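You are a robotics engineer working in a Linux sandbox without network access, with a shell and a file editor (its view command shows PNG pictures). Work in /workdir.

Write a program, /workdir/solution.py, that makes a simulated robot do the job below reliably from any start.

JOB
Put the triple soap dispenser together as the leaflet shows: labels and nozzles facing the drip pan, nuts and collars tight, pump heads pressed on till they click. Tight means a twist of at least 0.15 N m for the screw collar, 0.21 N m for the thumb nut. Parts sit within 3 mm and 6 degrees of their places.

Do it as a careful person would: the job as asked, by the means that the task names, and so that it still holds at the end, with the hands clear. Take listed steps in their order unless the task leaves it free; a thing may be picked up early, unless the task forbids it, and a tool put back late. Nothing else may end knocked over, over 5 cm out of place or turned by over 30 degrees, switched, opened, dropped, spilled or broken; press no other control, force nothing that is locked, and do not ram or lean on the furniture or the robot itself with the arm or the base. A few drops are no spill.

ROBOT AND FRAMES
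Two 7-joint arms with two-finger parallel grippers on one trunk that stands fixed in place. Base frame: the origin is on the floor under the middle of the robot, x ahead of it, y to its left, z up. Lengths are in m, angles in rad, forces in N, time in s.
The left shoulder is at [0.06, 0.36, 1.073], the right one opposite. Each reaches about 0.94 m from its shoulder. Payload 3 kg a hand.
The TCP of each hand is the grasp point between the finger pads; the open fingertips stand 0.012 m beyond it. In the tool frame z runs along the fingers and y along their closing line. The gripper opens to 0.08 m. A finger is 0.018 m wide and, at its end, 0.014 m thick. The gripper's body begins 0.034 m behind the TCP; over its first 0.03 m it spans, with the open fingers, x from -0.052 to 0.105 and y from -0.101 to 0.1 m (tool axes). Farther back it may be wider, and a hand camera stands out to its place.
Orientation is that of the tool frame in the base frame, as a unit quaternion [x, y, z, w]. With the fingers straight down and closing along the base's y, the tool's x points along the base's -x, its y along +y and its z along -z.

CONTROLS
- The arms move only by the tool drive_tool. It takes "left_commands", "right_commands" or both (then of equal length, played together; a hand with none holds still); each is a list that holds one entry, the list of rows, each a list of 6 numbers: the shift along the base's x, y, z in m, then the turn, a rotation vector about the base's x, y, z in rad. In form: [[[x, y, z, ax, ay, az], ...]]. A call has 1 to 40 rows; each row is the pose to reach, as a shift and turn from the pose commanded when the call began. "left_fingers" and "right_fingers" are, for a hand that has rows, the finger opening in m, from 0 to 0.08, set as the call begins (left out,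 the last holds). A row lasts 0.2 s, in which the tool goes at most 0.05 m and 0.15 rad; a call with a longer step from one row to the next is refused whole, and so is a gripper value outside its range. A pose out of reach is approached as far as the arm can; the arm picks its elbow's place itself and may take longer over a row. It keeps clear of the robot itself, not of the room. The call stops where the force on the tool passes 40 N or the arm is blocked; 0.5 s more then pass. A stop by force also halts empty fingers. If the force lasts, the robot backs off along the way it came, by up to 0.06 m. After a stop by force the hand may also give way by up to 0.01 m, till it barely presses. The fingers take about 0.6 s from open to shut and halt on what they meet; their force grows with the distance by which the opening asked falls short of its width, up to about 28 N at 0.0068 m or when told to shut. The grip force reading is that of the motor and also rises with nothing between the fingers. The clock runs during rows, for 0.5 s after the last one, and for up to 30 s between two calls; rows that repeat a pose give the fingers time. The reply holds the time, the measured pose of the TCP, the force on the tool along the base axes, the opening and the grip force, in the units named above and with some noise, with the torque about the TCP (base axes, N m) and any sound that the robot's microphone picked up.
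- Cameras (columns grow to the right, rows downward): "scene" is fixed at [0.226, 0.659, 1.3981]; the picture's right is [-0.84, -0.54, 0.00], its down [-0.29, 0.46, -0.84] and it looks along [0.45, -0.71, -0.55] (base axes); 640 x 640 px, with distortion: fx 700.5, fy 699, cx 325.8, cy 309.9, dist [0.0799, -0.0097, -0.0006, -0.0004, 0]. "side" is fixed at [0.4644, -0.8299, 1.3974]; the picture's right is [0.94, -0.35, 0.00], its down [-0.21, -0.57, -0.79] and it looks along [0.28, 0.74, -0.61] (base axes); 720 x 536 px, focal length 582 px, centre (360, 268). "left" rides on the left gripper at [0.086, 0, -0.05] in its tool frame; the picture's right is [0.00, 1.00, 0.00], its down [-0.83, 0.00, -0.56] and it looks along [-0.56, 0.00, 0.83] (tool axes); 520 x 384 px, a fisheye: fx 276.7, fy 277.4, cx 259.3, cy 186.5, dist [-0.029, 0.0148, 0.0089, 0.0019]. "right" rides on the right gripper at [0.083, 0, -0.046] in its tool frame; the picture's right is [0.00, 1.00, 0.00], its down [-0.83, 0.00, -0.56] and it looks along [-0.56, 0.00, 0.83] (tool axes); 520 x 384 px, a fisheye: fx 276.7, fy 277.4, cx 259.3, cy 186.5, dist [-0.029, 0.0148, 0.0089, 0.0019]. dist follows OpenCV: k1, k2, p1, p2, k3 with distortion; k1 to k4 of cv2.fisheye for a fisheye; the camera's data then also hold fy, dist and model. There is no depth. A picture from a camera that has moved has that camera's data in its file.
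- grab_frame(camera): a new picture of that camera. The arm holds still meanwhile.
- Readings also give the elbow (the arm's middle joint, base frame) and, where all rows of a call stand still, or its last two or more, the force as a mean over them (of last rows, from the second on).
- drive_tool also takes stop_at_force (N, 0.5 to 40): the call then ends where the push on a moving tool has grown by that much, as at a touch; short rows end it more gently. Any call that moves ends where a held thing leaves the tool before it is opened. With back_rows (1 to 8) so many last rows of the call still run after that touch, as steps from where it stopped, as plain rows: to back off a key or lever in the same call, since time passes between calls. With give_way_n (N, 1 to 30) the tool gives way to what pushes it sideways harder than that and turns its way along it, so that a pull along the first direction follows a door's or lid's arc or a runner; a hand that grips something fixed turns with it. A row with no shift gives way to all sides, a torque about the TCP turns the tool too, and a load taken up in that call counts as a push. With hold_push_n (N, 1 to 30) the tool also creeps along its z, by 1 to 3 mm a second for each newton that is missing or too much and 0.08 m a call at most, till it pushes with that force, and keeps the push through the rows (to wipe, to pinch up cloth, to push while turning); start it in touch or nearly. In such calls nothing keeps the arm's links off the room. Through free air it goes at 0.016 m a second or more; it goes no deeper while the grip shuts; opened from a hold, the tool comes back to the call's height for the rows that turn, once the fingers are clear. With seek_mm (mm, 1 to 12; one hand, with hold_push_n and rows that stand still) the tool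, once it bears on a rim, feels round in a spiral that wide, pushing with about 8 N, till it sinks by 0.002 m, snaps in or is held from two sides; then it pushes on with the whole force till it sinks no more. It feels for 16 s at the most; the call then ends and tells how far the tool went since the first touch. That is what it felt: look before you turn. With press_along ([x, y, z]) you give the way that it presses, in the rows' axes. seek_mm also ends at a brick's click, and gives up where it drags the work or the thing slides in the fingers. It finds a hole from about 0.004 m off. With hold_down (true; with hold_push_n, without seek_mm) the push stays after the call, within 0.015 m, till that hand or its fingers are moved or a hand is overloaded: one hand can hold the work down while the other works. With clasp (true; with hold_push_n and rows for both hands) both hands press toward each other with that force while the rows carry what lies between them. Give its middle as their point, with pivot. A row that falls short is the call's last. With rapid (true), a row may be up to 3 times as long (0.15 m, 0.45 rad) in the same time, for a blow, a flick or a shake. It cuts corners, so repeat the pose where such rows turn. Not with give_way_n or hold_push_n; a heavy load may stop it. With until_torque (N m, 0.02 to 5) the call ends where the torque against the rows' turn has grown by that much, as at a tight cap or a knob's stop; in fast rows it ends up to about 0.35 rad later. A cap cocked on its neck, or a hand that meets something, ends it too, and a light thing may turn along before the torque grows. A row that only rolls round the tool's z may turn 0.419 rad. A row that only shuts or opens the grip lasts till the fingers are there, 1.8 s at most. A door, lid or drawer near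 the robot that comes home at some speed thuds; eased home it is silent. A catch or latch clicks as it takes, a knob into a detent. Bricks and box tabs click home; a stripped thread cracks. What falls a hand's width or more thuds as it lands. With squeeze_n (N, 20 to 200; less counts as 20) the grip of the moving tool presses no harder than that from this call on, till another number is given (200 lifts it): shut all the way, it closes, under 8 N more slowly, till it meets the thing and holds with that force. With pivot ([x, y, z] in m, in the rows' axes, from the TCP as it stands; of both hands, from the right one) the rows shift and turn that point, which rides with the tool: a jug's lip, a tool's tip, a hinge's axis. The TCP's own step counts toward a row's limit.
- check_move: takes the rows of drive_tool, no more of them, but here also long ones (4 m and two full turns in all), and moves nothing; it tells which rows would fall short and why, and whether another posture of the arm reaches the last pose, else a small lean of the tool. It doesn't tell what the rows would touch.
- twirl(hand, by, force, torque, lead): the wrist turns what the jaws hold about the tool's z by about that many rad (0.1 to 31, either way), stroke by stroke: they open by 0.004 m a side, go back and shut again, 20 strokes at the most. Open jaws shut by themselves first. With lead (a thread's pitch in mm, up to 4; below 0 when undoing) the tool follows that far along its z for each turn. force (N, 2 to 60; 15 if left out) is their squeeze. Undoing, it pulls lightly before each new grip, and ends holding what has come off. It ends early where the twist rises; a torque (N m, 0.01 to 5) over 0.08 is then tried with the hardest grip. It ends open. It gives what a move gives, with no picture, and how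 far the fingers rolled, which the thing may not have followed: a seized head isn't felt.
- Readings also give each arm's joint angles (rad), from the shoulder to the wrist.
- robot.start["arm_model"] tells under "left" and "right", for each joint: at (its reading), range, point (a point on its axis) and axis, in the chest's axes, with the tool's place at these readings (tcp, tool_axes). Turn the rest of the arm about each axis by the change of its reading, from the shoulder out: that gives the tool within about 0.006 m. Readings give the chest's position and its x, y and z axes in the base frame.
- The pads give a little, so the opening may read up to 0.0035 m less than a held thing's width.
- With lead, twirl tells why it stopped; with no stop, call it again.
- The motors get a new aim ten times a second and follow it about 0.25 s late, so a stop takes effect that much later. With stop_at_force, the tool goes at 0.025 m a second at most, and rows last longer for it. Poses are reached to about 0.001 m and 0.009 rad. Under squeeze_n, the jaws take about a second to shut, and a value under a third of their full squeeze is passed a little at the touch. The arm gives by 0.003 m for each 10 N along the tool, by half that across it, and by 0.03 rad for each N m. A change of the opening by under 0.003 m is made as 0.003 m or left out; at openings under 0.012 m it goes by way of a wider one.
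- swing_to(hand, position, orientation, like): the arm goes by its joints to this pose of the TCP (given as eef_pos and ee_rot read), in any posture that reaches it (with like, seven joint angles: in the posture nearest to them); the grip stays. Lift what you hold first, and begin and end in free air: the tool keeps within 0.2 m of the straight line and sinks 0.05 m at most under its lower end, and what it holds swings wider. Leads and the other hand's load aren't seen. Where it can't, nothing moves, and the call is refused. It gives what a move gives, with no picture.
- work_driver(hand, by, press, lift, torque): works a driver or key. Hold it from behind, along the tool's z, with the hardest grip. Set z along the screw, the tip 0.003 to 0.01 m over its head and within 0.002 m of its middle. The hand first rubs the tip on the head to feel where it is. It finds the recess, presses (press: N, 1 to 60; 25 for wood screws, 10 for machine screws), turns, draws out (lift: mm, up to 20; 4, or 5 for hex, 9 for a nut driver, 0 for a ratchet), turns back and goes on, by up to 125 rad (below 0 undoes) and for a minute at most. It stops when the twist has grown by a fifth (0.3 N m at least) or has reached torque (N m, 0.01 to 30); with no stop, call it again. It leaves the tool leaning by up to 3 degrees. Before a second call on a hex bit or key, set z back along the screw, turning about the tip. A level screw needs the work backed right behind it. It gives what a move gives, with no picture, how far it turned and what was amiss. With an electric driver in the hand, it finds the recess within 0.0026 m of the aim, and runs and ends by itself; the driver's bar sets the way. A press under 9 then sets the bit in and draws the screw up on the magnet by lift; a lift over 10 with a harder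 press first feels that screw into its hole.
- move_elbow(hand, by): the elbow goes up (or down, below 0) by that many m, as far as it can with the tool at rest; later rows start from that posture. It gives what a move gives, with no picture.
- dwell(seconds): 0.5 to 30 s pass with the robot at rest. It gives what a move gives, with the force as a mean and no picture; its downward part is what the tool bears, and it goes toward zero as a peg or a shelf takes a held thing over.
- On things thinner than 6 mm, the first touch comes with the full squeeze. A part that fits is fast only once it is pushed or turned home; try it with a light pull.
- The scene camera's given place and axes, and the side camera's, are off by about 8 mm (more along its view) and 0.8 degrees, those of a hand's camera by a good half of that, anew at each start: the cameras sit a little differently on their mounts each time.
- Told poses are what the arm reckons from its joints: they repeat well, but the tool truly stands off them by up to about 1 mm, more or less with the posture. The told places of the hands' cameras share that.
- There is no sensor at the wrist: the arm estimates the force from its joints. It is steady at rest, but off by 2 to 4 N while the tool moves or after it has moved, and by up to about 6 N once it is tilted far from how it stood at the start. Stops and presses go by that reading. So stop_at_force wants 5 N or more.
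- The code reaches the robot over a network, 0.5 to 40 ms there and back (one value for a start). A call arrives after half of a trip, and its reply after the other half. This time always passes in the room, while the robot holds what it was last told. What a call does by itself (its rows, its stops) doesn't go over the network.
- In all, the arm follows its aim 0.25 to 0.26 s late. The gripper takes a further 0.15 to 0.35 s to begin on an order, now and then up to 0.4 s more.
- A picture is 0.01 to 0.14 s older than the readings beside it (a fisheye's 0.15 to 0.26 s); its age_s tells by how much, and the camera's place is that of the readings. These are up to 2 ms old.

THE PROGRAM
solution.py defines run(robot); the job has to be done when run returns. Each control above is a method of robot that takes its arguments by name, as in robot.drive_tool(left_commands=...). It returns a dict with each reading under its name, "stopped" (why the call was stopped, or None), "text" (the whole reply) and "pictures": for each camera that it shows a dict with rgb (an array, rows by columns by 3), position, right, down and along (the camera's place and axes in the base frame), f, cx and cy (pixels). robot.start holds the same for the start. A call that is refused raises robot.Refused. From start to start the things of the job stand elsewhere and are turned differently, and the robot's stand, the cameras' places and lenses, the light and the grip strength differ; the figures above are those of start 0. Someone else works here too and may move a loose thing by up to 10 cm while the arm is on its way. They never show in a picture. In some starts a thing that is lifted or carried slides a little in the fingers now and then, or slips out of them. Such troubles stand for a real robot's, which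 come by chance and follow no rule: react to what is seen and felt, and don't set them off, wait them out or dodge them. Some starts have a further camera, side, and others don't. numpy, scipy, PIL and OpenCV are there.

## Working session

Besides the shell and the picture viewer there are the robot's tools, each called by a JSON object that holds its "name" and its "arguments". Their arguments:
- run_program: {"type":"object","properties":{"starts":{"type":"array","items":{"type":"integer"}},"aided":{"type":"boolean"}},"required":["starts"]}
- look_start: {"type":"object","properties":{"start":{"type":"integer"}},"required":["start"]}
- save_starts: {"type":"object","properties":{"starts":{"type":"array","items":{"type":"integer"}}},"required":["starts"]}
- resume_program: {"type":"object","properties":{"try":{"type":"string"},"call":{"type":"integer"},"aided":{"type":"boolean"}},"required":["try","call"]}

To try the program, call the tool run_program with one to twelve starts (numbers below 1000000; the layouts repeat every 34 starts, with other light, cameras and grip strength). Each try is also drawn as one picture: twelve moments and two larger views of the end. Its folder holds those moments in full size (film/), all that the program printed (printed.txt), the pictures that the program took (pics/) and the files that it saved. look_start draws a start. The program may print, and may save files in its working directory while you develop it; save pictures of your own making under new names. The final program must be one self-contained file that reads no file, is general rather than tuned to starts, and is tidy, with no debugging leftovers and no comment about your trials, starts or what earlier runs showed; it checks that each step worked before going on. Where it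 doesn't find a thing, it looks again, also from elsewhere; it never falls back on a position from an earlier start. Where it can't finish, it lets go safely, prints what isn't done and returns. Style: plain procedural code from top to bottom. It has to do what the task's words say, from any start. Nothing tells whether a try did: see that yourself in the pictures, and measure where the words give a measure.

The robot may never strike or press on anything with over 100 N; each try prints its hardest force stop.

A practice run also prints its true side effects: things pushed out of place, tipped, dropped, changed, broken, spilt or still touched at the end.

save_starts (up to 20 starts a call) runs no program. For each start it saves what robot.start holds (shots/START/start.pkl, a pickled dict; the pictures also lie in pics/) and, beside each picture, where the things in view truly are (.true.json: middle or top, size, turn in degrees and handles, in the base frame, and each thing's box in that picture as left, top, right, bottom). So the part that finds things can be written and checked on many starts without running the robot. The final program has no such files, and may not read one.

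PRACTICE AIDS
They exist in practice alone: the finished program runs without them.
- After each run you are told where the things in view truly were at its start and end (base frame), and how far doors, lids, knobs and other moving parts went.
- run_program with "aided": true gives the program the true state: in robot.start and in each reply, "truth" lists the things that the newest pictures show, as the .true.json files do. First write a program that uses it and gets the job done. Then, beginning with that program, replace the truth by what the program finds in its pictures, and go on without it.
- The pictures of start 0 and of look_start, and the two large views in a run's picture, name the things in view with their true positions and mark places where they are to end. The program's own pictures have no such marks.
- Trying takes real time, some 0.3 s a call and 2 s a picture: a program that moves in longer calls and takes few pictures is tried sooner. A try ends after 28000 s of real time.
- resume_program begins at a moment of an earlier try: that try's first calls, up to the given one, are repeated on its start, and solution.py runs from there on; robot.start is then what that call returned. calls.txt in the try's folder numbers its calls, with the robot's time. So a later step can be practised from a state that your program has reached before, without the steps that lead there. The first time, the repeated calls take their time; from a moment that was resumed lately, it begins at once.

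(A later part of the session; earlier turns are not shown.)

```bash
cd /workdir && cat src/c_shapes.py src/d_camera.py
```

```text
# ---------------------------------------------------------------- shapes
# A solid is [centre x, y, z, half size x, y, z, round]; round ones are cylinders along z.
# A shape's 'solids' hide and collide; its 'outline' holds the edges that show well in a picture.

def box(x, y, z):
    ranges = np.array([r if np.ndim(r) else (-r, r) for r in (x, y, z)], float)
    return [*ranges.mean(1), *(np.ptp(ranges, axis=1) / 2), 0]


def cylinder(radius, z, x=0.0, y=0.0):
    return [x, y, np.mean(z), radius, radius, np.ptp(z) / 2, 1]


def top_of(solid):
    return [*solid[:2], solid[2] + solid[5], *solid[3:5], 0, solid[6]]


def ring(radius, z, y=0.0):
    return cylinder(radius, (z, z), y=y)


def shape(outlined, plain=(), marks=()):
    return dict(outline=np.array([*outlined, *marks]), solids=np.array([*outlined, *plain]))


TABLE_HEIGHT = 0.74
MAT_THICKNESS = 0.009
POCKETS = {'shampoo': 0.07, 'conditioner': 0.0, 'body wash': -0.07}
POSTS = (-0.13, 0.13)
# The holes of the rack and the supports on the mat, in the mat's frame: there these parts are looked for first.
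HOLDERS = {'pump': [(x, -0.223, 0.104) for x in (-0.111, -0.045, 0.021)],
           'bar': [(0.083, 0, 0.012)], 'grate': [(-0.16, -0.114, 0.01)]}
PEGS = [(x, -0.29) for x in (-0.115, -0.025, 0.065)] + [(x, -0.35) for x in (-0.045, 0.045)]
MAT = box((-0.2045, 0.1135), 0.379, (-MAT_THICKNESS, 0))
TABLE = box((-0.245, 0.4), 0.6, (-0.04, -MAT_THICKNESS))
LEAFLET = [box((0.138 + 0.575 * z, 0.4), 0.225, (z, z + 0.03)) for z in np.arange(-0.01, 0.26, 0.03)]
CLOTHS = [box((0.16, 0.4), 0.55, (-MAT_THICKNESS, 0.025)), box((0.2, 0.4), 0.55, (0.025, 0.08))]
PLATE = box((-0.095, 0.035), 0.15, (0, 0.0115))
BLOCK = box(0.031, 0.105, (0.0135, 0.034))
SUPPORTS = [*[box((-0.179, -0.139), (y - 0.0035, y + 0.0035), (0, 0.01)) for y in (-0.169, -0.059)],
            *[box((0.058, 0.108), (y - 0.0035, y + 0.0035), (0, 0.012)) for y in (-0.1, 0.1)]]
RACK = box((-0.146, 0.055), (-0.241, -0.205), (0.097, 0.1045))
PAN = box(0.0248, 0.0952, (0, 0.0177))
GRATE = box(0.0198, 0.0902, (0, 0.0105))
TAB = box(0.0026, 0.012, (0.01, 0.028))
BAR = box(0.0222, 0.1452, (0, 0.0061))

# The base's frame lies under its middle pocket, with x away from the drip pan; the mat's lies where the base is set out.
# A part's frame lies under its middle, with the label or nozzle toward -x.
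SHAPES = {
    'base': shape([BLOCK, *[cylinder(0.006, (0.0125, 0.105), y=y) for y in POSTS],
                   *[cylinder(0.0035, (0.105, 0.1257), y=y) for y in POSTS]], [PLATE], [top_of(PLATE)]),
    'mat': shape([RACK], [*SUPPORTS, *[cylinder(0.0035, (0, 0.008), x, y) for x, y in PEGS],
                          *[box((x, x + 0.01), (-0.241, -0.205), (0, 0.097)) for x in (-0.146, 0.045)]], [top_of(MAT)]),
    'table': shape([], [MAT, TABLE]),
    'backdrop': shape([], [*CLOTHS, *LEAFLET]),
    'pan': shape([PAN], marks=[box(0.0222, 0.0926, (0.0177, 0.0177))]),
    'grate': shape([], [GRATE, TAB], [top_of(GRATE), top_of(TAB),
                                      *[box(0.0162, (y - 0.003, y + 0.003), (0.0105, 0.0105)) for y in (-0.055, 0.055)],
                                      box(0.0163, 0.0847, (0.0105, 0.0105))]),
    'flask': shape([box(0.0234, 0.0234, (0, 0.0912)), cylinder(0.0128, (0.093, 0.1163))], marks=[ring(0.0091, 0.116)]),
    'bar': shape([], [BAR], [top_of(BAR), *[ring(0.0139, 0.0061, y) for y in POCKETS.values()],
                             *[ring(0.0038, 0.0061, y) for y in POSTS]]),
    'nut': shape([cylinder(0.0139, (0.007, 0.0175))], [cylinder(0.008, (0, 0.007))], [ring(0.0041, 0.0172), ring(0.008, 0.0001)]),
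    'pump': shape([cylinder(0.0074, (-0.027, 0)), cylinder(0.0127, (0, 0.003)), cylinder(0.0069, (0.003, 0.0185)),
                   cylinder(0.0038, (0.0185, 0.03)), cylinder(0.0022, (-0.1, -0.037))], [cylinder(0.005, (-0.037, -0.027))]),
    'collar': shape([cylinder(0.0179, (0, 0.017))], marks=[ring(0.007, 0.0175), ring(0.0145, 0.0001)]),
    'head': shape([cylinder(0.01, (0, 0.016)), cylinder(0.012, (0.0163, 0.0195)),
                   box((-0.0517, -0.012), 0.0042, (0.014, 0.0195))], [cylinder(0.0025, (0.01, 0.014), x=-0.047)]),
}
SHAPES['base on mat'] = {key: np.vstack([SHAPES['base'][key], SHAPES['mat'][key]]) for key in ('outline', 'solids')}


def finger_solids(width):
    return np.array([box(x, sorted((side * (width / 2 + inner), side * (width / 2 + outer))), z)
                     for side in (1, -1) for x, inner, outer, z in
                     ((0.009, 0, 0.0145, (-0.008, 0.012)), (0.01, 0.002, 0.021, (-0.02, -0.008)),
                      (0.011, 0.006, 0.028, (-0.034, -0.02)))])


FINGERTIP = 0.0125
CAMERA = np.array([0.085, 0, -0.048])
HAND_SOLIDS = np.array([box(0.021, 0.101, (-0.06, -0.034)), box(0.032, 0.101, (-0.112, -0.06)),
                        box((-0.053, -0.02), 0.015, (-0.087, -0.042)), box((0.02, 0.112), 0.014, (-0.085, -0.045)),
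                        cylinder(0.046, (-0.25, -0.112))])


def distance_to(solids, points):
    """Distance of each point from the nearest solid, below zero inside."""
    offset = abs(points[:, None] - solids[:, :3])
    is_round = solids[:, 6] > 0
    offset[:, is_round, 0] = np.hypot(offset[:, is_round, 0], offset[:, is_round, 1])
    offset[:, is_round, 1] = 0
    beyond = offset - solids[:, 3:6]
    return (np.linalg.norm(np.maximum(beyond, 0), axis=2) + np.minimum(beyond.max(2), 0)).min(1)


def hidden_by(solids, points, eye):
    """Tells for each point whether a solid lies between it and the eye."""
    start = points[:, None] - solids[:, :3]
    ray = (eye - points)[:, None] + 1e-9
    half = solids[:, 3:6] - 0.0004
    a, b = (-half - start) / ray, (half - start) / ray
    near, far = np.minimum(a, b).max(2), np.maximum(a, b).min(2)
    flat = np.sum(ray[..., :2] ** 2, axis=2)
    middle = -np.sum(start[..., :2] * ray[..., :2], axis=2) / flat
    chord = middle ** 2 - (np.sum(start[..., :2] ** 2, axis=2) - half[:, 0] ** 2) / flat
    reach = np.where(solids[:, 6] > 0, np.sign(chord) * np.sqrt(abs(chord)), np.inf)
    return (np.maximum(np.maximum(near, middle - reach), 0) < np.minimum(np.minimum(far, middle + reach), 1)).any(1)


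def line_samples(a, b, spacing):
    length = np.linalg.norm(b - a)
    count = int(np.clip(length / spacing, 1, 24))
    return np.c_[a + (b - a) * (np.arange(count)[:, None] + 0.5) / count, np.tile((b - a) / length, (count, 1))]


def ring_samples(x, y, z, radius, spacing):
    angles = np.linspace(0, 2 * np.pi, int(max(8, 2 * np.pi * radius / spacing)), endpoint=False)
    cos, sin = np.cos(angles), np.sin(angles)
    return np.c_[x + radius * cos, y + radius * sin, z + 0 * cos, -sin, cos, 0 * cos]


def edge_samples(kind, eye, spacing):
    """Points and tangents on the edges of a shape as seen from the eye, all in its own frame."""
    samples = []
    for solid in SHAPES[kind]['outline']:
        centre, half = solid[:3], solid[3:6]
        if solid[6] and not half[2]:
            samples.append(ring_samples(*centre, half[0], spacing))
        elif solid[6]:
            samples += [ring_samples(*centre[:2], centre[2] + end * half[2], half[0], spacing) for end in (1, -1)]
            toward = eye[:2] - centre[:2]
            for side in (1, -1):
                angle = np.arctan2(toward[1], toward[0]) + side * np.arccos(min(1, half[0] / np.linalg.norm(toward)))
                rim = centre + half[0] * np.array([np.cos(angle), np.sin(angle), 0])
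                samples.append(line_samples(rim - half * UP, rim + half * UP, spacing))
        else:
            for axis, first, second in itertools.product(range(3), (1, -1), (1, -1)):
                a, b = (np.roll((end, first, second), axis) for end in (-0.92, 0.92))
                if half[2] or a[2] == 1:
                    samples.append(line_samples(centre + half * a, centre + half * b, spacing))
    return np.vstack(samples)


def surface_points(solids, spacing):
    """Points all over the outside of the solids."""
    parts = []
    for solid in solids:
        axes = [np.linspace(-1, 1, 1 + int(np.ceil(2 * half / spacing))) for half in solid[3:6]]
        points = np.stack(np.meshgrid(*axes), axis=-1).reshape(-1, 3)
        points = points[abs(points).max(1) == 1]
        if solid[6]:
            points[:, :2] = unit(points[:, :2]) * abs(points[:, :2]).max(1, keepdims=True)
        parts.append(solid[:3] + points * solid[3:6])
    points = np.vstack(parts)
    return points[distance_to(solids, points) > -1e-4]


SKIN = {kind: surface_points(SHAPES[kind]['solids'], 0.004)
        for kind in ('pan', 'grate', 'flask', 'bar', 'nut', 'pump', 'collar', 'head')}


def middle(thing):
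    return apply(thing['pose'], SHAPES[thing['kind']]['solids'][0, :3])


def known_parts(but=None):
    return [part for part in state['parts'] if not part['lost'] and (but is None or part['number'] != but['number'])]


def scenery(but=None):
    """What can hide a part from the cameras."""
    return [state['mat'], state['base'], *known_parts(but)]


def obstacles(but=None):
    return [dict(state['mat'], kind='table'), dict(state['mat'], kind='backdrop'), *scenery(but)]


def parts_named(name):
    return [part for part in state['parts'] if part['name'] == name]

# ---------------------------------------------------------------- cameras

# How far a hand's camera may sit off its told place, along and about its own axes.
MOUNT_SPREAD = np.array([0.005, 0.005, 0.008, 0.01, 0.01, 0.01])


def make_view(hand, picture, tool, width):
    u, _, v = np.linalg.svd(np.column_stack([picture['right'], picture['down'], picture['along']]))
    return dict(hand=hand, tool=tool, width=width, told=pose(picture['position'], u @ v), rgb=np.asarray(picture['rgb']),
                focal=np.array([picture['f'], picture['fy']]), centre=np.array([picture['cx'], picture['cy']]),
                lens=np.r_[picture['dist'][::-1], 1.0],
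                smooth=cv2.GaussianBlur(np.sqrt(np.asarray(picture['rgb'], np.float32) + 10), (0, 0), 0.7))


def camera_pose(view, mount=None):
    return nudged(view['told'], state['mount'][view['hand']] if mount is None else mount)


def project(view, points, mount=None):
    camera = camera_pose(view, mount)
    local = (points - camera[:3, 3]) @ camera[:3, :3]
    radius = np.hypot(local[..., 0], local[..., 1]) + 1e-12
    angle = np.arctan2(radius, local[..., 2])
    return view['centre'] + view['focal'] * local[..., :2] * (angle * np.polyval(view['lens'], angle ** 2) / radius)[..., None]


def sight_lines(view, pixels, mount=None):
    flat = (pixels - view['centre']) / view['focal']
    angle = radius = np.linalg.norm(flat, axis=1) + 1e-12
    for _ in range(8):
        angle = radius / np.polyval(view['lens'], angle ** 2)
    return np.c_[flat * (np.sin(angle) / radius)[:, None], np.cos(angle)] @ camera_pose(view, mount)[:3, :3].T


def sample(image, pixels, how=cv2.INTER_LINEAR):
    """The image's values at an array of pixels with two leading axes."""
    pixels = pixels.astype(np.float32)
    return cv2.remap(image, pixels[..., 0], pixels[..., 1], how)


def in_frame(view, pixels):
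    height, width = view['rgb'].shape[:2]
    u, v = pixels[..., 0], pixels[..., 1]
    return (u > 6) & (u < width - 7) & (v > 6) & (v < 0.88 * height) & (np.hypot(u - width / 2, v - height / 2) < 0.57 * width)


def visible(view, points, things):
    """Tells for each point whether it is in the picture and not behind the fingers or one of the things."""
    eye = camera_pose(view)[:3, 3]
    seen = in_frame(view, project(view, points))
    fingers = finger_solids(view['width']) + [0, 0, 0, 0.002, 0.0015, 0.002, 0]
    for solids, place in [(fingers, view['tool'])] + [(SHAPES[t['kind']]['solids'], t['pose']) for t in things]:
        inverse = np.linalg.inv(place)
        seen[seen] = ~hidden_by(solids, apply(inverse, points[seen]), apply(inverse, eye))
    return seen


def calibrate_by_features(views):
    """How the camera sits on its mount, from features that several of its pictures share."""
    sift = cv2.SIFT_create(1200, contrastThreshold=0.02)
    features = []
    for view in views:
        grey = cv2.resize(cv2.cvtColor(view['rgb'], cv2.COLOR_RGB2GRAY), None, fx=2, fy=2, interpolation=cv2.INTER_CUBIC)
        points, descriptors = sift.detectAndCompute(grey, None)
        features.append(((np.array([p.pt for p in points]) + 0.25) / 2 - 0.5, descriptors))
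    pairs = []
    for i, j in itertools.combinations(range(len(views)), 2):
        matches = [m for m, other in cv2.BFMatcher().knnMatch(features[i][1], features[j][1], k=2)
                   if m.distance < 0.65 * other.distance]
        a, b = features[i][0][[m.queryIdx for m in matches]], features[j][0][[m.trainIdx for m in matches]]
        moved = np.linalg.norm(a - b, axis=1) > 3
        if moved.sum() > 3:
            pairs.append((views[i], views[j], a[moved], b[moved]))

    def misfit(mount):
        errors = [mount / MOUNT_SPREAD]
        for one, other, a, b in pairs:
            baseline = camera_pose(other, mount)[:3, 3] - camera_pose(one, mount)[:3, 3]
            first, second = sight_lines(one, a, mount), sight_lines(other, b, mount)
            normals = np.cross(baseline, first), np.cross(baseline, second)
            errors.append(one['focal'][0] * np.sum(first * normals[1], axis=1) / np.linalg.norm(np.hstack(normals), axis=1))
        return np.concatenate(errors)

    mount = np.zeros(6)
    for scale in (3, 1, 0.4):
        mount = least_squares(misfit, mount, loss='cauchy', f_scale=scale, x_scale=0.001).x
    return mount


# ---------------------------------------------------------------- fitting shapes to edges

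def visible_edges(view, thing, others):
    """Points on the thing's edges that the picture should show: in its own frame, as pixels, and their normals."""
    place, eye = thing['pose'], camera_pose(view)[:3, 3]
    spacing = max(0.002, 0.018 * np.linalg.norm(eye - place[:3, 3]))
    samples = edge_samples(thing['kind'], apply(np.linalg.inv(place), eye), spacing)
    samples = samples[visible(view, apply(place, samples[:, :3]), [thing, *others])]
    pixels = project(view, apply(place, samples[:, :3]))
    tangent = unit(project(view, apply(place, samples[:, :3] + 1e-4 * samples[:, 3:])) - pixels)
    return samples[:, :3], pixels, tangent[:, ::-1] * (-1, 1)


def edge_field(view):
    """Each pixel's edge as a vector at twice the angle of its normal, up to 1 long on the edge's crest."""
    if 'field' not in view:
        across, down = (cv2.Sobel(view['smooth'], -1, *order, scale=0.125) for order in ((1, 0), (0, 1)))
        field = np.stack([np.sum(across ** 2 - down ** 2, axis=2), np.sum(2 * across * down, axis=2)], axis=-1)
        view['field'] = field / (cv2.dilate(np.linalg.norm(field, axis=2), np.ones((5, 5)))[..., None] + 0.1)
    return view['field']


def doubled(normals):
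    return np.c_[normals[:, 0] ** 2 - normals[:, 1] ** 2, 2 * normals[:, 0] * normals[:, 1]]


def edge_evidence(thing, views, others):
    """How strongly the pictures show edges that run along the thing's own: about 0.55 where it is, 0.1 by chance."""
    edges = [(view, *visible_edges(view, thing, others)[1:]) for view in views]
    total = sum(np.sum(sample(edge_field(view), pixels[None]) * doubled(normals))
                for view, pixels, normals in edges if len(pixels))
    return total / max(25, sum(len(pixels) for _, pixels, _ in edges))


def align(thing, views, others, spread, frame):
    """Tries many steps within the spread and returns the one that lays the thing's edges best on the pictures'."""
    edges = [visible_edges(view, thing, others) for view in views]
    count = max(25, sum(len(points) for points, _, _ in edges))
    steps = np.zeros((30, 6))
    for blur, shrink in ((3, 1.2), (2, 0.5), (1.3, 0.25), (0.8, 0.12), (0.5, 0.06)):
        tried = np.repeat(np.vstack([steps, np.zeros((4, 6))]), 30, axis=0)
        steps = np.vstack([steps, tried + shrink * spread * state['random'].normal(size=tried.shape)])
        scores = -0.006 * np.sum((steps / spread) ** 2, axis=1)
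        for view, (points, _, normals) in zip(views, edges):
            if len(points):
                local = apply(np.linalg.inv(frame) @ thing['pose'], points)
                moved = local @ Rotation.from_rotvec(-steps[:, 3:]).as_matrix() + steps[:, None, :3]
                field = sample(cv2.GaussianBlur(edge_field(view), (0, 0), blur), project(view, apply(frame, moved)))
                scores += np.hypot(1, blur) * np.sum(field * doubled(normals), axis=(1, 2)) / count
        steps = steps[np.argsort(-scores)[:30]]
    return steps[0]


def match_edges(view, thing, others, reach):
    """Looks across each visible model edge for the picture's edge.

    Returns the model points, the pixels found, the edges' normals and how many points were tried."""
    points, pixels, normal = visible_edges(view, thing, others)
    if not len(points):
        return points, pixels, normal, 0
    tangent = normal[:, ::-1] * (1, -1)
    offsets = np.arange(-reach - 1, reach + 1.01, 0.25)
    across = pixels[:, None] + offsets[:, None] * normal[:, None]
    profile = sum(sample(view['smooth'], across + side * tangent[:, None], cv2.INTER_CUBIC) for side in (-1.2, 0, 1.2)) / 3
    slope = np.linalg.norm(profile[:, 4:] - profile[:, :-4], axis=2)
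    before, here, after = slope[:, :-2], slope[:, 1:-1], slope[:, 2:]
    offsets = offsets[3:-3]
    merit = np.sqrt(here) * np.exp(-0.5 * (offsets / reach) ** 2) * ((here >= before) & (here >= after) & (here > 0.3))
    best = np.arange(len(merit)), merit.argmax(1)
    found = merit[best] > 0
    fine = 0.125 * (before[best] - after[best]) / np.minimum(before[best] - 2 * here[best] + after[best], -1e-6)
    targets = pixels + (offsets[best[1]] + fine)[:, None] * normal
    return points[found], targets[found], normal[found], len(points)


def fit(thing, views, others, spread, reaches=None, frame=None, with_mount=False):
    """Moves a thing so that its edges lie on those in the pictures. Returns the share of edges that agree.

    The spread tells how far it may be off along and about the axes of the frame (the base's, if none is given)."""
    anchor = thing['pose']
    if frame is None:
        frame = pose(middle(thing))
    offset = np.linalg.inv(frame) @ anchor
    mount = state['mount'][views[0]['hand']]
    spread = np.r_[spread, MOUNT_SPREAD / 4] if with_mount else np.array(spread)
    step = np.zeros(len(spread))
    if reaches is None:
        step, reaches = align(thing, views, others, spread, frame), (2, 1.5, 1.5)
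        thing['pose'] = nudged(frame, step) @ offset
    for reach in reaches:
        matches = [match_edges(view, thing, others, reach) for view in views]

        def misfit(values):
            place, tried_mount = nudged(frame, values[:6]) @ offset, mount + values[6:] if with_mount else None
            return np.concatenate([np.sum((project(view, apply(place, points), tried_mount) - targets) * normals, axis=1)
                                   for view, (points, targets, normals, _) in zip(views, matches)])

        errors = misfit(step)
        slopes = np.column_stack([(misfit(step + 1e-5 * e) - errors) / 1e-5 for e in np.eye(len(step))])
        change = np.zeros(len(step))
        for scale in (reach, reach / 2, reach / 3, reach / 3):
            weights = 1 / (1 + ((errors + slopes @ change) / scale) ** 2) * min(1, 60 / max(1, len(errors)))
            change = -np.linalg.solve(slopes.T * weights @ slopes + np.diag(spread ** -2.0),
                                      slopes.T * weights @ errors + step / spread ** 2)
        step += change
        thing['pose'] = nudged(frame, step[:6]) @ offset
        if with_mount:
            state['mount'][views[0]['hand']] = mount + step[6:]
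    return np.sum(abs(misfit(step)) < 0.7) / max(25, sum(match[3] for match in matches))


def refit(thing, views, others, spread, frame=None):
    """Fits a thing close to where it is thought to be, or farther off if the pictures clearly agree better there."""
    far = dict(thing)
    share = fit(thing, views, others, 0.4 * np.array(spread), (2.5, 2, 1.5), frame)
    far_share = fit(far, views, others, spread, None, frame)
    if far_share > share + 0.08:
        thing['pose'], share = far['pose'], far_share
    return share
```

```bash
cd /workdir && cat src/e_find.py
```

```text
# ---------------------------------------------------------------- finding things

# Colours as log(red / green) and log(blue / green), counted from the mat's.
TINTS = {'mat': (0, 0), 'wood': (0.37, -0.31), 'grey': (0.21, -0.04), 'cloth': (0.95, 0.05),
         'shampoo': (0.66, -0.63), 'conditioner': (0.45, 0.04), 'body wash': (-0.22, -0.44)}
# How bright the grey parts are, as the log of their ratio to the mat.
TONES = {'pan': (0, 9), 'pump': (-0.1, 9), 'grate': (-9, 0.35), 'nut': (-9, 0.15), 'head': (-9, 0.15)}
CELL = 0.002
CELLS = np.stack(np.meshgrid(np.arange(0.5, 0.96, CELL), np.arange(-0.8, 0.8, CELL), [0.0], indexing='ij'), axis=-1)[:, :, 0]

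# The ways a part can rest, as turns about its x and y in degrees, and the turn about the vertical after which it repeats.
RESTS = {'flask': [(0, 0, 90), (0, 90, 360)], 'pan': [(0, 0, 180)], 'grate': [(0, 0, 180)], 'bar': [(0, 0, 180)],
         'collar': [(0, 0, 1)], 'nut': [(0, 0, 1)], 'head': [(0, 0, 360)], 'pump': [(0, 84, 360)]}
# The further ways in which it can rest after a fall.
TUMBLES = {'collar': [(0, 90, 360), (180, 0, 1)], 'nut': [(0, 90, 360), (180, 0, 1)],
           'head': [(85, -8, 360), (-85, -8, 360), (180, 0, 360)]}
# How high above the mat a falling part may be caught: on the base's plate, on the pan or the block, on the rack or the bar.
LEDGES = (0.0115, 0.031, 0.107)


def rest_rotation(rest):
    return Rotation.from_euler('xy', rest[:2], degrees=True).as_matrix()


def tints_of(colours, hand):
    logs = np.log((colours + np.float32(8)) / (state['mat colour'][hand] + 8))
    return logs[..., ::2] - logs[..., 1:2], logs[..., 1]


def learn_mat_colour(view):
    """The mat is the bluest large area on the table."""
    pixels = project(view, CELLS[30:180:3, 200:600:3] + TABLE_HEIGHT * UP)
    colours = sample(view['rgb'], pixels)[in_frame(view, pixels)] + 1.0
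    blueness = np.log(colours[:, 2] / colours[:, 0])
    state['mat colour'][view['hand']] = np.median(colours[abs(blueness - np.percentile(blueness, 80)) < 0.08], axis=0)


def likeness(view, thing):
    """An image that tells how well each pixel's colour suits the thing."""
    if 'classes' not in view:
        tints, view['tones'] = tints_of(cv2.GaussianBlur(view['rgb'], (0, 0), 0.8), view['hand'])
        nearest = np.argmin([np.sum((tints - np.float32(tint)) ** 2, axis=2) for tint in TINTS.values()], axis=0)
        view['classes'] = {name: nearest == i for i, name in enumerate(TINTS)}
    grey, tones = view['classes']['grey'], view['tones']
    if thing['kind'] == 'flask':
        return np.float32(view['classes'][thing['name']] + 0.7 * grey)
    in_own_shadow = view['tool'][2, 3] < TABLE_HEIGHT + 0.15
    low, high = (-9, 9) if in_own_shadow else TONES.get(thing['kind'], (-9, 9))
    return np.float32((grey | (tones < -1.2)) & (tones > low) & (tones < high))


def uncovered(view, things, above=0.0):
    """An image that is 1 where the picture shows neither the fingers nor one of the things that reach above that height."""
    image = np.ones(view['rgb'].shape[:2], np.uint8)
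    fingers = finger_solids(view['width']) + [0, 0, 0, 0.003, 0.003, 0.003, 0]
    camera = camera_pose(view)
    for solids, place in [(fingers, view['tool'])] + [(SHAPES[t['kind']]['solids'], t['pose']) for t in things]:
        for solid in solids:
            points = apply(place, surface_points(solid[None], max(solid[3:6]) / 2))
            points = points[unit(points - camera[:3, 3]) @ camera[:3, 2] > 0.2]
            if len(points) and points[:, 2].max() > above:
                cv2.fillConvexPoly(image, cv2.convexHull(np.int32(project(view, points).round())), 0)
    return cv2.erode(image, np.ones((3, 3)))


def ground_height(points, ceiling=0.013):
    """The height of the highest flat top under each point, leaving out those more than the ceiling above the mat."""
    mat = state['mat']['pose']
    heights = np.full(points.shape[:-1], -MAT_THICKNESS)
    grounds = [(thing['pose'], SHAPES[thing['kind']]['solids']) for thing in scenery() if thing.get('mounted', True)]
    for place, solids in [(mat, [MAT]), *grounds]:
        local = apply(np.linalg.inv(place), points)
        for solid in solids:
            top = place[2, 3] + solid[2] + solid[5] - mat[2, 3]
            if top < ceiling and not solid[6]:
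                heights[(abs(local[..., :2] - solid[:2]) < solid[3:5]).all(-1) & (heights < top)] = top
    return mat[2, 3] + heights


def skin_and_ground(part):
    """Points all over a part and the height of what is below each."""
    skin = apply(part['pose'], SKIN[part['kind']])
    return skin, ground_height(skin, max(0.013, middle(part)[2] - state['mat']['pose'][2, 3]))


TIPPINGS = Rotation.from_rotvec([(x, y, 0) for x in range(-20, 21) for y in range(-20, 21) if np.hypot(x, y) < 21],
                                degrees=True).as_matrix()


def turned_about(place, centre, rotation):
    return pose(centre, rotation) @ shifted(place, -centre)


def set_down(part):
    """The pose in which the part comes to rest on the ground below it, tipping a little if it must."""
    centre = middle(part)
    skin, ground = skin_and_ground(part)
    heights = np.max(ground - TIPPINGS[:, 2] @ (skin - centre).T, axis=1)
    best = np.argmin(heights + 0.004 * np.arccos(TIPPINGS[:, 2, 2]) ** 2)
    return shifted(turned_about(part['pose'], centre, TIPPINGS[best]), (heights[best] - centre[2]) * UP)


def occupancy(thing, views, masks, points):
    """For each point of a level grid, how far the pictures agree that the thing's colour is there."""
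    total, weight = np.zeros(points.shape[:2]), np.zeros(points.shape[:2])
    for view, mask in zip(views, masks):
        pixels = project(view, points)
        distance = np.linalg.norm(points - camera_pose(view)[:3, 3], axis=2)
        counts = in_frame(view, pixels) * sample(mask, pixels, cv2.INTER_NEAREST) * (distance < 0.55) / distance ** 2
        total += counts * sample(likeness(view, thing), pixels)
        weight += counts
    return np.float32(((total + 0.5) / (weight + 1)) ** 2)


def best_matches(occupied, solids, rotation, height, yaws, allowed=True):
    """Where the cut through the solids at that height suits the occupied cells best: score, cell and rotation."""
    size = int((np.max(np.linalg.norm(abs(solids[:, :3]) + solids[:, 3:6], axis=1)) + 0.012) / CELL)
    steps = np.arange(-size, size + 1) * CELL
    plane = np.stack(np.meshgrid(steps, steps, [height], indexing='ij'), axis=-1).reshape(-1, 3)
    scores = []
    for yaw in yaws:
        depth = distance_to(solids, plane @ turn(UP, yaw) @ rotation).reshape(len(steps), -1)
        inside = depth < 0.0005
        around = cv2.dilate(np.uint8(inside), cv2.getStructuringElement(cv2.MORPH_ELLIPSE, (9, 9))) & ~inside
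        scores.append(cv2.filter2D(occupied, -1, np.float32(inside / inside.sum() - around / around.sum())))
    best = np.where(allowed, np.max(scores, axis=0), -1)
    peaks = np.argwhere(best == cv2.dilate(best, np.ones((9, 9))))
    peaks = sorted(map(tuple, peaks), key=lambda cell: -best[cell])[:3]
    return [(best[cell], cell, turn(UP, yaws[np.argmax([score[cell] for score in scores])]) @ rotation) for cell in peaks]


def find_base(views, kind):
    """Looks for the base all over the table. Returns the share of its edges that agree, and the base."""
    base = dict(kind=kind)
    occupied = occupancy(base, views, [uncovered(view, []) for view in views], CELLS + (TABLE_HEIGHT + 0.02) * UP)
    matches, found = best_matches(occupied, np.array([PLATE]), np.eye(3), 0.01, np.radians(range(-21, 22, 3))), []
    for (_, cell, rotation), ahead in itertools.product(matches, (0, -0.009, 0.009, 0.018)):
        trial = dict(base, pose=pose(CELLS[cell] + (ahead, 0, TABLE_HEIGHT + MAT_THICKNESS), rotation))
        found.append((fit(trial, views, [], (0.01, 0.01, 0.01, 0.002, 0.002, 0.05), (8, 6, 4, 3, 2, 1.5)), trial))
    return max(found, key=lambda entry: entry[0])


def best_views(thing, views, others, count=4):
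    """The pictures that show most of the thing from close by."""
    skin = apply(thing['pose'], SKIN[thing['kind']][::7])
    worth = [np.mean(visible(view, skin, others)) ** 2 / np.linalg.norm(camera_pose(view)[:3, 3] - middle(thing))
             for view in views]
    return [views[i] for i in np.argsort(worth)[::-1][:count] if worth[i] >= 0.2 * max(worth)]


def coloured_share(thing, views, others):
    """How much of what the pictures should show of the thing has its colour."""
    skin = apply(thing['pose'], SKIN[thing['kind']])
    values = [sample(likeness(view, thing), project(view, skin)[None])[0, visible(view, skin, others)] for view in views]
    return np.sum(np.concatenate(values)) / max(1, sum(map(len, values)))


def rate(part, views, others):
    """Scores a pose by the part's edges and colour in the pictures."""
    part['score'] = edge_evidence(part, views, others) * min(1, coloured_share(part, views, others) / 0.6)


def score_of(part):
    return part['score']


def colour_around(part, views):
    """How much of what is right around the part in the pictures has its colour."""
    around = []
    for view in views:
        free = uncovered(view, [part])
        around.append(likeness(view, part)[free & cv2.dilate(uncovered(view, []) - free, np.ones((11, 11))) > 0])
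    return np.sum(np.concatenate(around)) / max(1, sum(map(len, around)))


def loneliness(part, views):
    """A factor on the score: a blob all by itself is likely the part, a patch of a larger one is not."""
    return max(0.5, 1.6 - 1.5 * colour_around(part, views))


def guess_poses(part, views, others, ledge):
    """Rough poses in which the part may rest on the table or the mat, or on a ledge that high above the mat."""
    kind, mat = part['kind'], state['mat']['pose']
    local = apply(np.linalg.inv(mat), CELLS)
    on_table = (abs(local[..., 1]) < 0.57) & (local[..., 0] > -0.255) & (local[..., 0] < 0.15)
    cells, ground = CELLS, ground_height(CELLS, ledge + 0.005)
    room = room_around((CELLS + ground[..., None] * UP).reshape(-1, 3), [dict(state['mat'], kind='backdrop')])
    allowed = room.reshape(ground.shape) > 0.006
    if ledge:
        near = abs(local[0, :, 1]) < 0.33
        allowed &= cv2.dilate(np.uint8(ground > mat[2, 3] + ledge - 0.005), np.ones((15, 15))) > 0
        cells, on_table, allowed, ground = CELLS[:, near], on_table[:, near], allowed[:, near], np.array(mat[2, 3] + ledge)
    masks = [uncovered(view, others, ledge and ground + 0.006) for view in views]
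    guesses = []
    for rest in RESTS[kind] + TUMBLES.get(kind, []) * part['fallen']:
        rotation = rest_rotation(rest)
        heights = SKIN[kind] @ rotation[2]
        cut = np.clip(np.percentile(heights, 40 if kind == 'pump' else 70), heights.min() + 0.004, heights.min() + 0.03)
        levels = (0.01, 0.7 * np.ptp(heights)) if kind == 'flask' else (cut - heights.min(),)
        layers = [occupancy(part, views, masks, cells + (ground + level)[..., None] * UP) for level in levels]
        occupied = on_table * np.min(layers, axis=0)
        yaws = np.radians(range(0, rest[2], 4 if kind in ('bar', 'pan', 'grate', 'pump') else 10))
        guesses += [(score, pose(cells[cell] + (ledge and ground - heights.min()) * UP, turned))
                    for score, cell, turned in best_matches(occupied, SHAPES[kind]['solids'], rotation, cut, yaws, allowed)]
    if kind == 'pump':
        guesses += [(score, turned_about(place, place[:3, 3], turn(UP, np.pi))) for score, place in guesses]
    best = max(score for score, _ in guesses)
    return [place for score, place in guesses if score >= best - 0.4 * abs(best)]


def search(part, views, others, ledge=0):
    """Looks for a part that rests on the ground or on a ledge. Returns it in the pose that scores best."""
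    trials = []
    for place, reaches in itertools.product(guess_poses(part, views, others, ledge), [(5, 4, 3), None] if ledge else [(5, 4, 3)]):
        trial = dict(part, pose=set_down(dict(part, pose=place)))
        chosen = best_views(trial, views, others)
        if not ledge:
            slide_onto_colour(trial, chosen, others)
        settle(trial, chosen, others, reaches)
        trials.append(trial)
    polished = []
    for trial in sorted(trials, key=score_of, reverse=True)[:3 if ledge else 4]:
        trial = polish(trial, views, others)
        chosen = best_views(trial, views, others)
        if ledge:
            contrast = coloured_share(trial, chosen, others) - colour_around(trial, chosen)
            trial['score'] *= np.clip(contrast / 0.4, 0, 1.4 if len(chosen) > 1 else 0.7)
        elif part['fallen']:
            trial['score'] *= loneliness(trial, chosen)
        polished.append(trial)
        if trial['score'] > (0.8 if part['fallen'] and not ledge else 0.33):
            break
    return max(polished, key=score_of)


def slide_onto_colour(part, views, others):
    """Shifts and turns a part over the ground until the pictures show its colour all over it."""
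    centre = middle(part)
    skin = apply(part['pose'], state['random'].choice(SKIN[part['kind']], 200))
    seen = [skin[visible(view, skin, others)] - centre for view in views]
    images = [cv2.GaussianBlur(likeness(view, part), (0, 0), 1.5) for view in views]
    best, spread = np.zeros(3), np.array([0.01, 0.01, 0.028 / np.max(np.linalg.norm((skin - centre)[:, :2], axis=1))])
    for shrink in (1, 0.6, 0.3, 0.15):
        steps = best + shrink * spread * np.vstack([np.zeros(3), state['random'].uniform(-1, 1, (400, 3))])
        turns = Rotation.from_rotvec(-steps[:, 2:] * UP).as_matrix()
        scores = sum(sample(image, project(view, points @ turns + centre + (steps * (1, 1, 0))[:, None])).sum(1)
                     for view, image, points in zip(views, images, seen) if len(points))
        best = steps[np.argmax(scores)]
    part['pose'] = shifted(turned_about(part['pose'], centre, turn(UP, best[2])), best * (1, 1, 0))
    part['pose'] = set_down(part)


def levelling(rotation):
    """The turn that sets the most upright of the rotation's axes exactly upright, and its angle."""
    axis = rotation[:, np.argmax(abs(rotation[2]))]
    error = np.cross(axis, np.sign(axis[2]) * UP)
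    angle = np.arcsin(np.linalg.norm(error))
    return turn(unit(error), angle), angle


def settle(part, views, others, reaches):
    """Fits a resting part's pose from a rough one and scores it by its edges, its colour and its height."""
    tilt = 0.02 if part['kind'] in ('pan', 'nut', 'collar') else 0.07
    fit(part, views, others, (0.005, 0.005, 0.003, tilt, tilt, 0.15), reaches)
    level, angle = levelling(part['pose'][:3, :3])
    if angle < 0.07:
        part['pose'], tilt = turned_about(part['pose'], middle(part), level), 0.001
    fit(part, views, others, (0.002, 0.002, 0.002, tilt, tilt, 0.1), (2, 1.5))
    skin, ground = skin_and_ground(part)
    off_ground = max(0, abs(np.min(skin[:, 2] - ground)) - 0.005)
    buried = max(0, -room_around(skin, [thing for thing in others if thing.get('mounted')]).min() - 0.004)
    overhanging = max(0, -0.228 - apply(np.linalg.inv(state['mat']['pose']), middle(part))[0])
    rate(part, views, others)
    part['score'] /= 1 + ((off_ground + buried + overhanging) / 0.004) ** 2


def polish(part, views, others):
    """Fits the part again from poses near its own and returns the best fit."""
    views = best_views(part, views, others)
    settle(part, views, others, (3,))
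    radius = np.max(np.linalg.norm((apply(part['pose'], SKIN[part['kind']]) - middle(part))[:, :2], axis=1))
    for attempt in range(24):
        if part['score'] > (0.5 if attempt < 6 else 0.38):
            break
        step = state['random'].normal(size=6) * (0.003, 0.003, 0.002, 0.12, 0.12, 0.013 / radius)
        trial = dict(part, pose=shifted(turned_about(part['pose'], middle(part), turn(step[3:], 1)), step[:3]))
        if attempt % 2 == 0 or attempt < 6 and part['kind'] == 'pan':
            trial['pose'] = set_down(trial)
        settle(trial, views, others, None if attempt % 3 == 1 else (5, 4, 3))
        if trial['score'] > part['score'] + 0.015:
            part = trial
    return part


def read_label(flask, views):
    """Turns the flask's frame so that its label lies toward -x, as far as the faces seen so far tell."""
    patches = np.array([[(-0.0242, y, z) for y in np.linspace(-0.013, 0.013, 9) for z in np.linspace(*span, 4)]
                        for span in ((0.036, 0.062), (0.072, 0.077))])
    faces, sureness = flask['faces'], flask['sureness']
    for face, view in itertools.product(range(4), views):
        place = flask['pose'] @ pose(rotation=turn(UP, face * np.pi / 2))
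        points = apply(place, patches)
        toward = camera_pose(view)[:3, 3] - points[0].mean(0)
        facing = unit(toward) @ -place[:3, 0]
        worth = facing / max(0.15, np.linalg.norm(toward))
        seen = visible(view, points.reshape(-1, 3), scenery(flask)).reshape(2, -1)
        if facing > 0.2 and seen.mean(1).min() > 0.5 and worth > sureness[face]:
            likeness(view, flask)
            tones, grey = (sample(np.float32(image), project(view, points)) for image in (view['tones'], view['classes']['grey']))
            faces[face] = tones[0, seen[0]].mean() - tones[1, seen[1]].mean() + 0.3 * grey[0, seen[0]].mean()
            sureness[face] = worth
    best = int(np.argmax(faces))
    flask.update(pose=flask['pose'] @ pose(rotation=turn(UP, best * np.pi / 2)),
                 faces=np.roll(faces, -best), sureness=np.roll(sureness, -best))


def forget_label(flask):
    flask.update(faces=np.full(4, 0.45), sureness=np.zeros(4))


def label_is_known(flask):
    return flask['faces'][0] > 0.45 or np.count_nonzero(flask['sureness']) == 3
```

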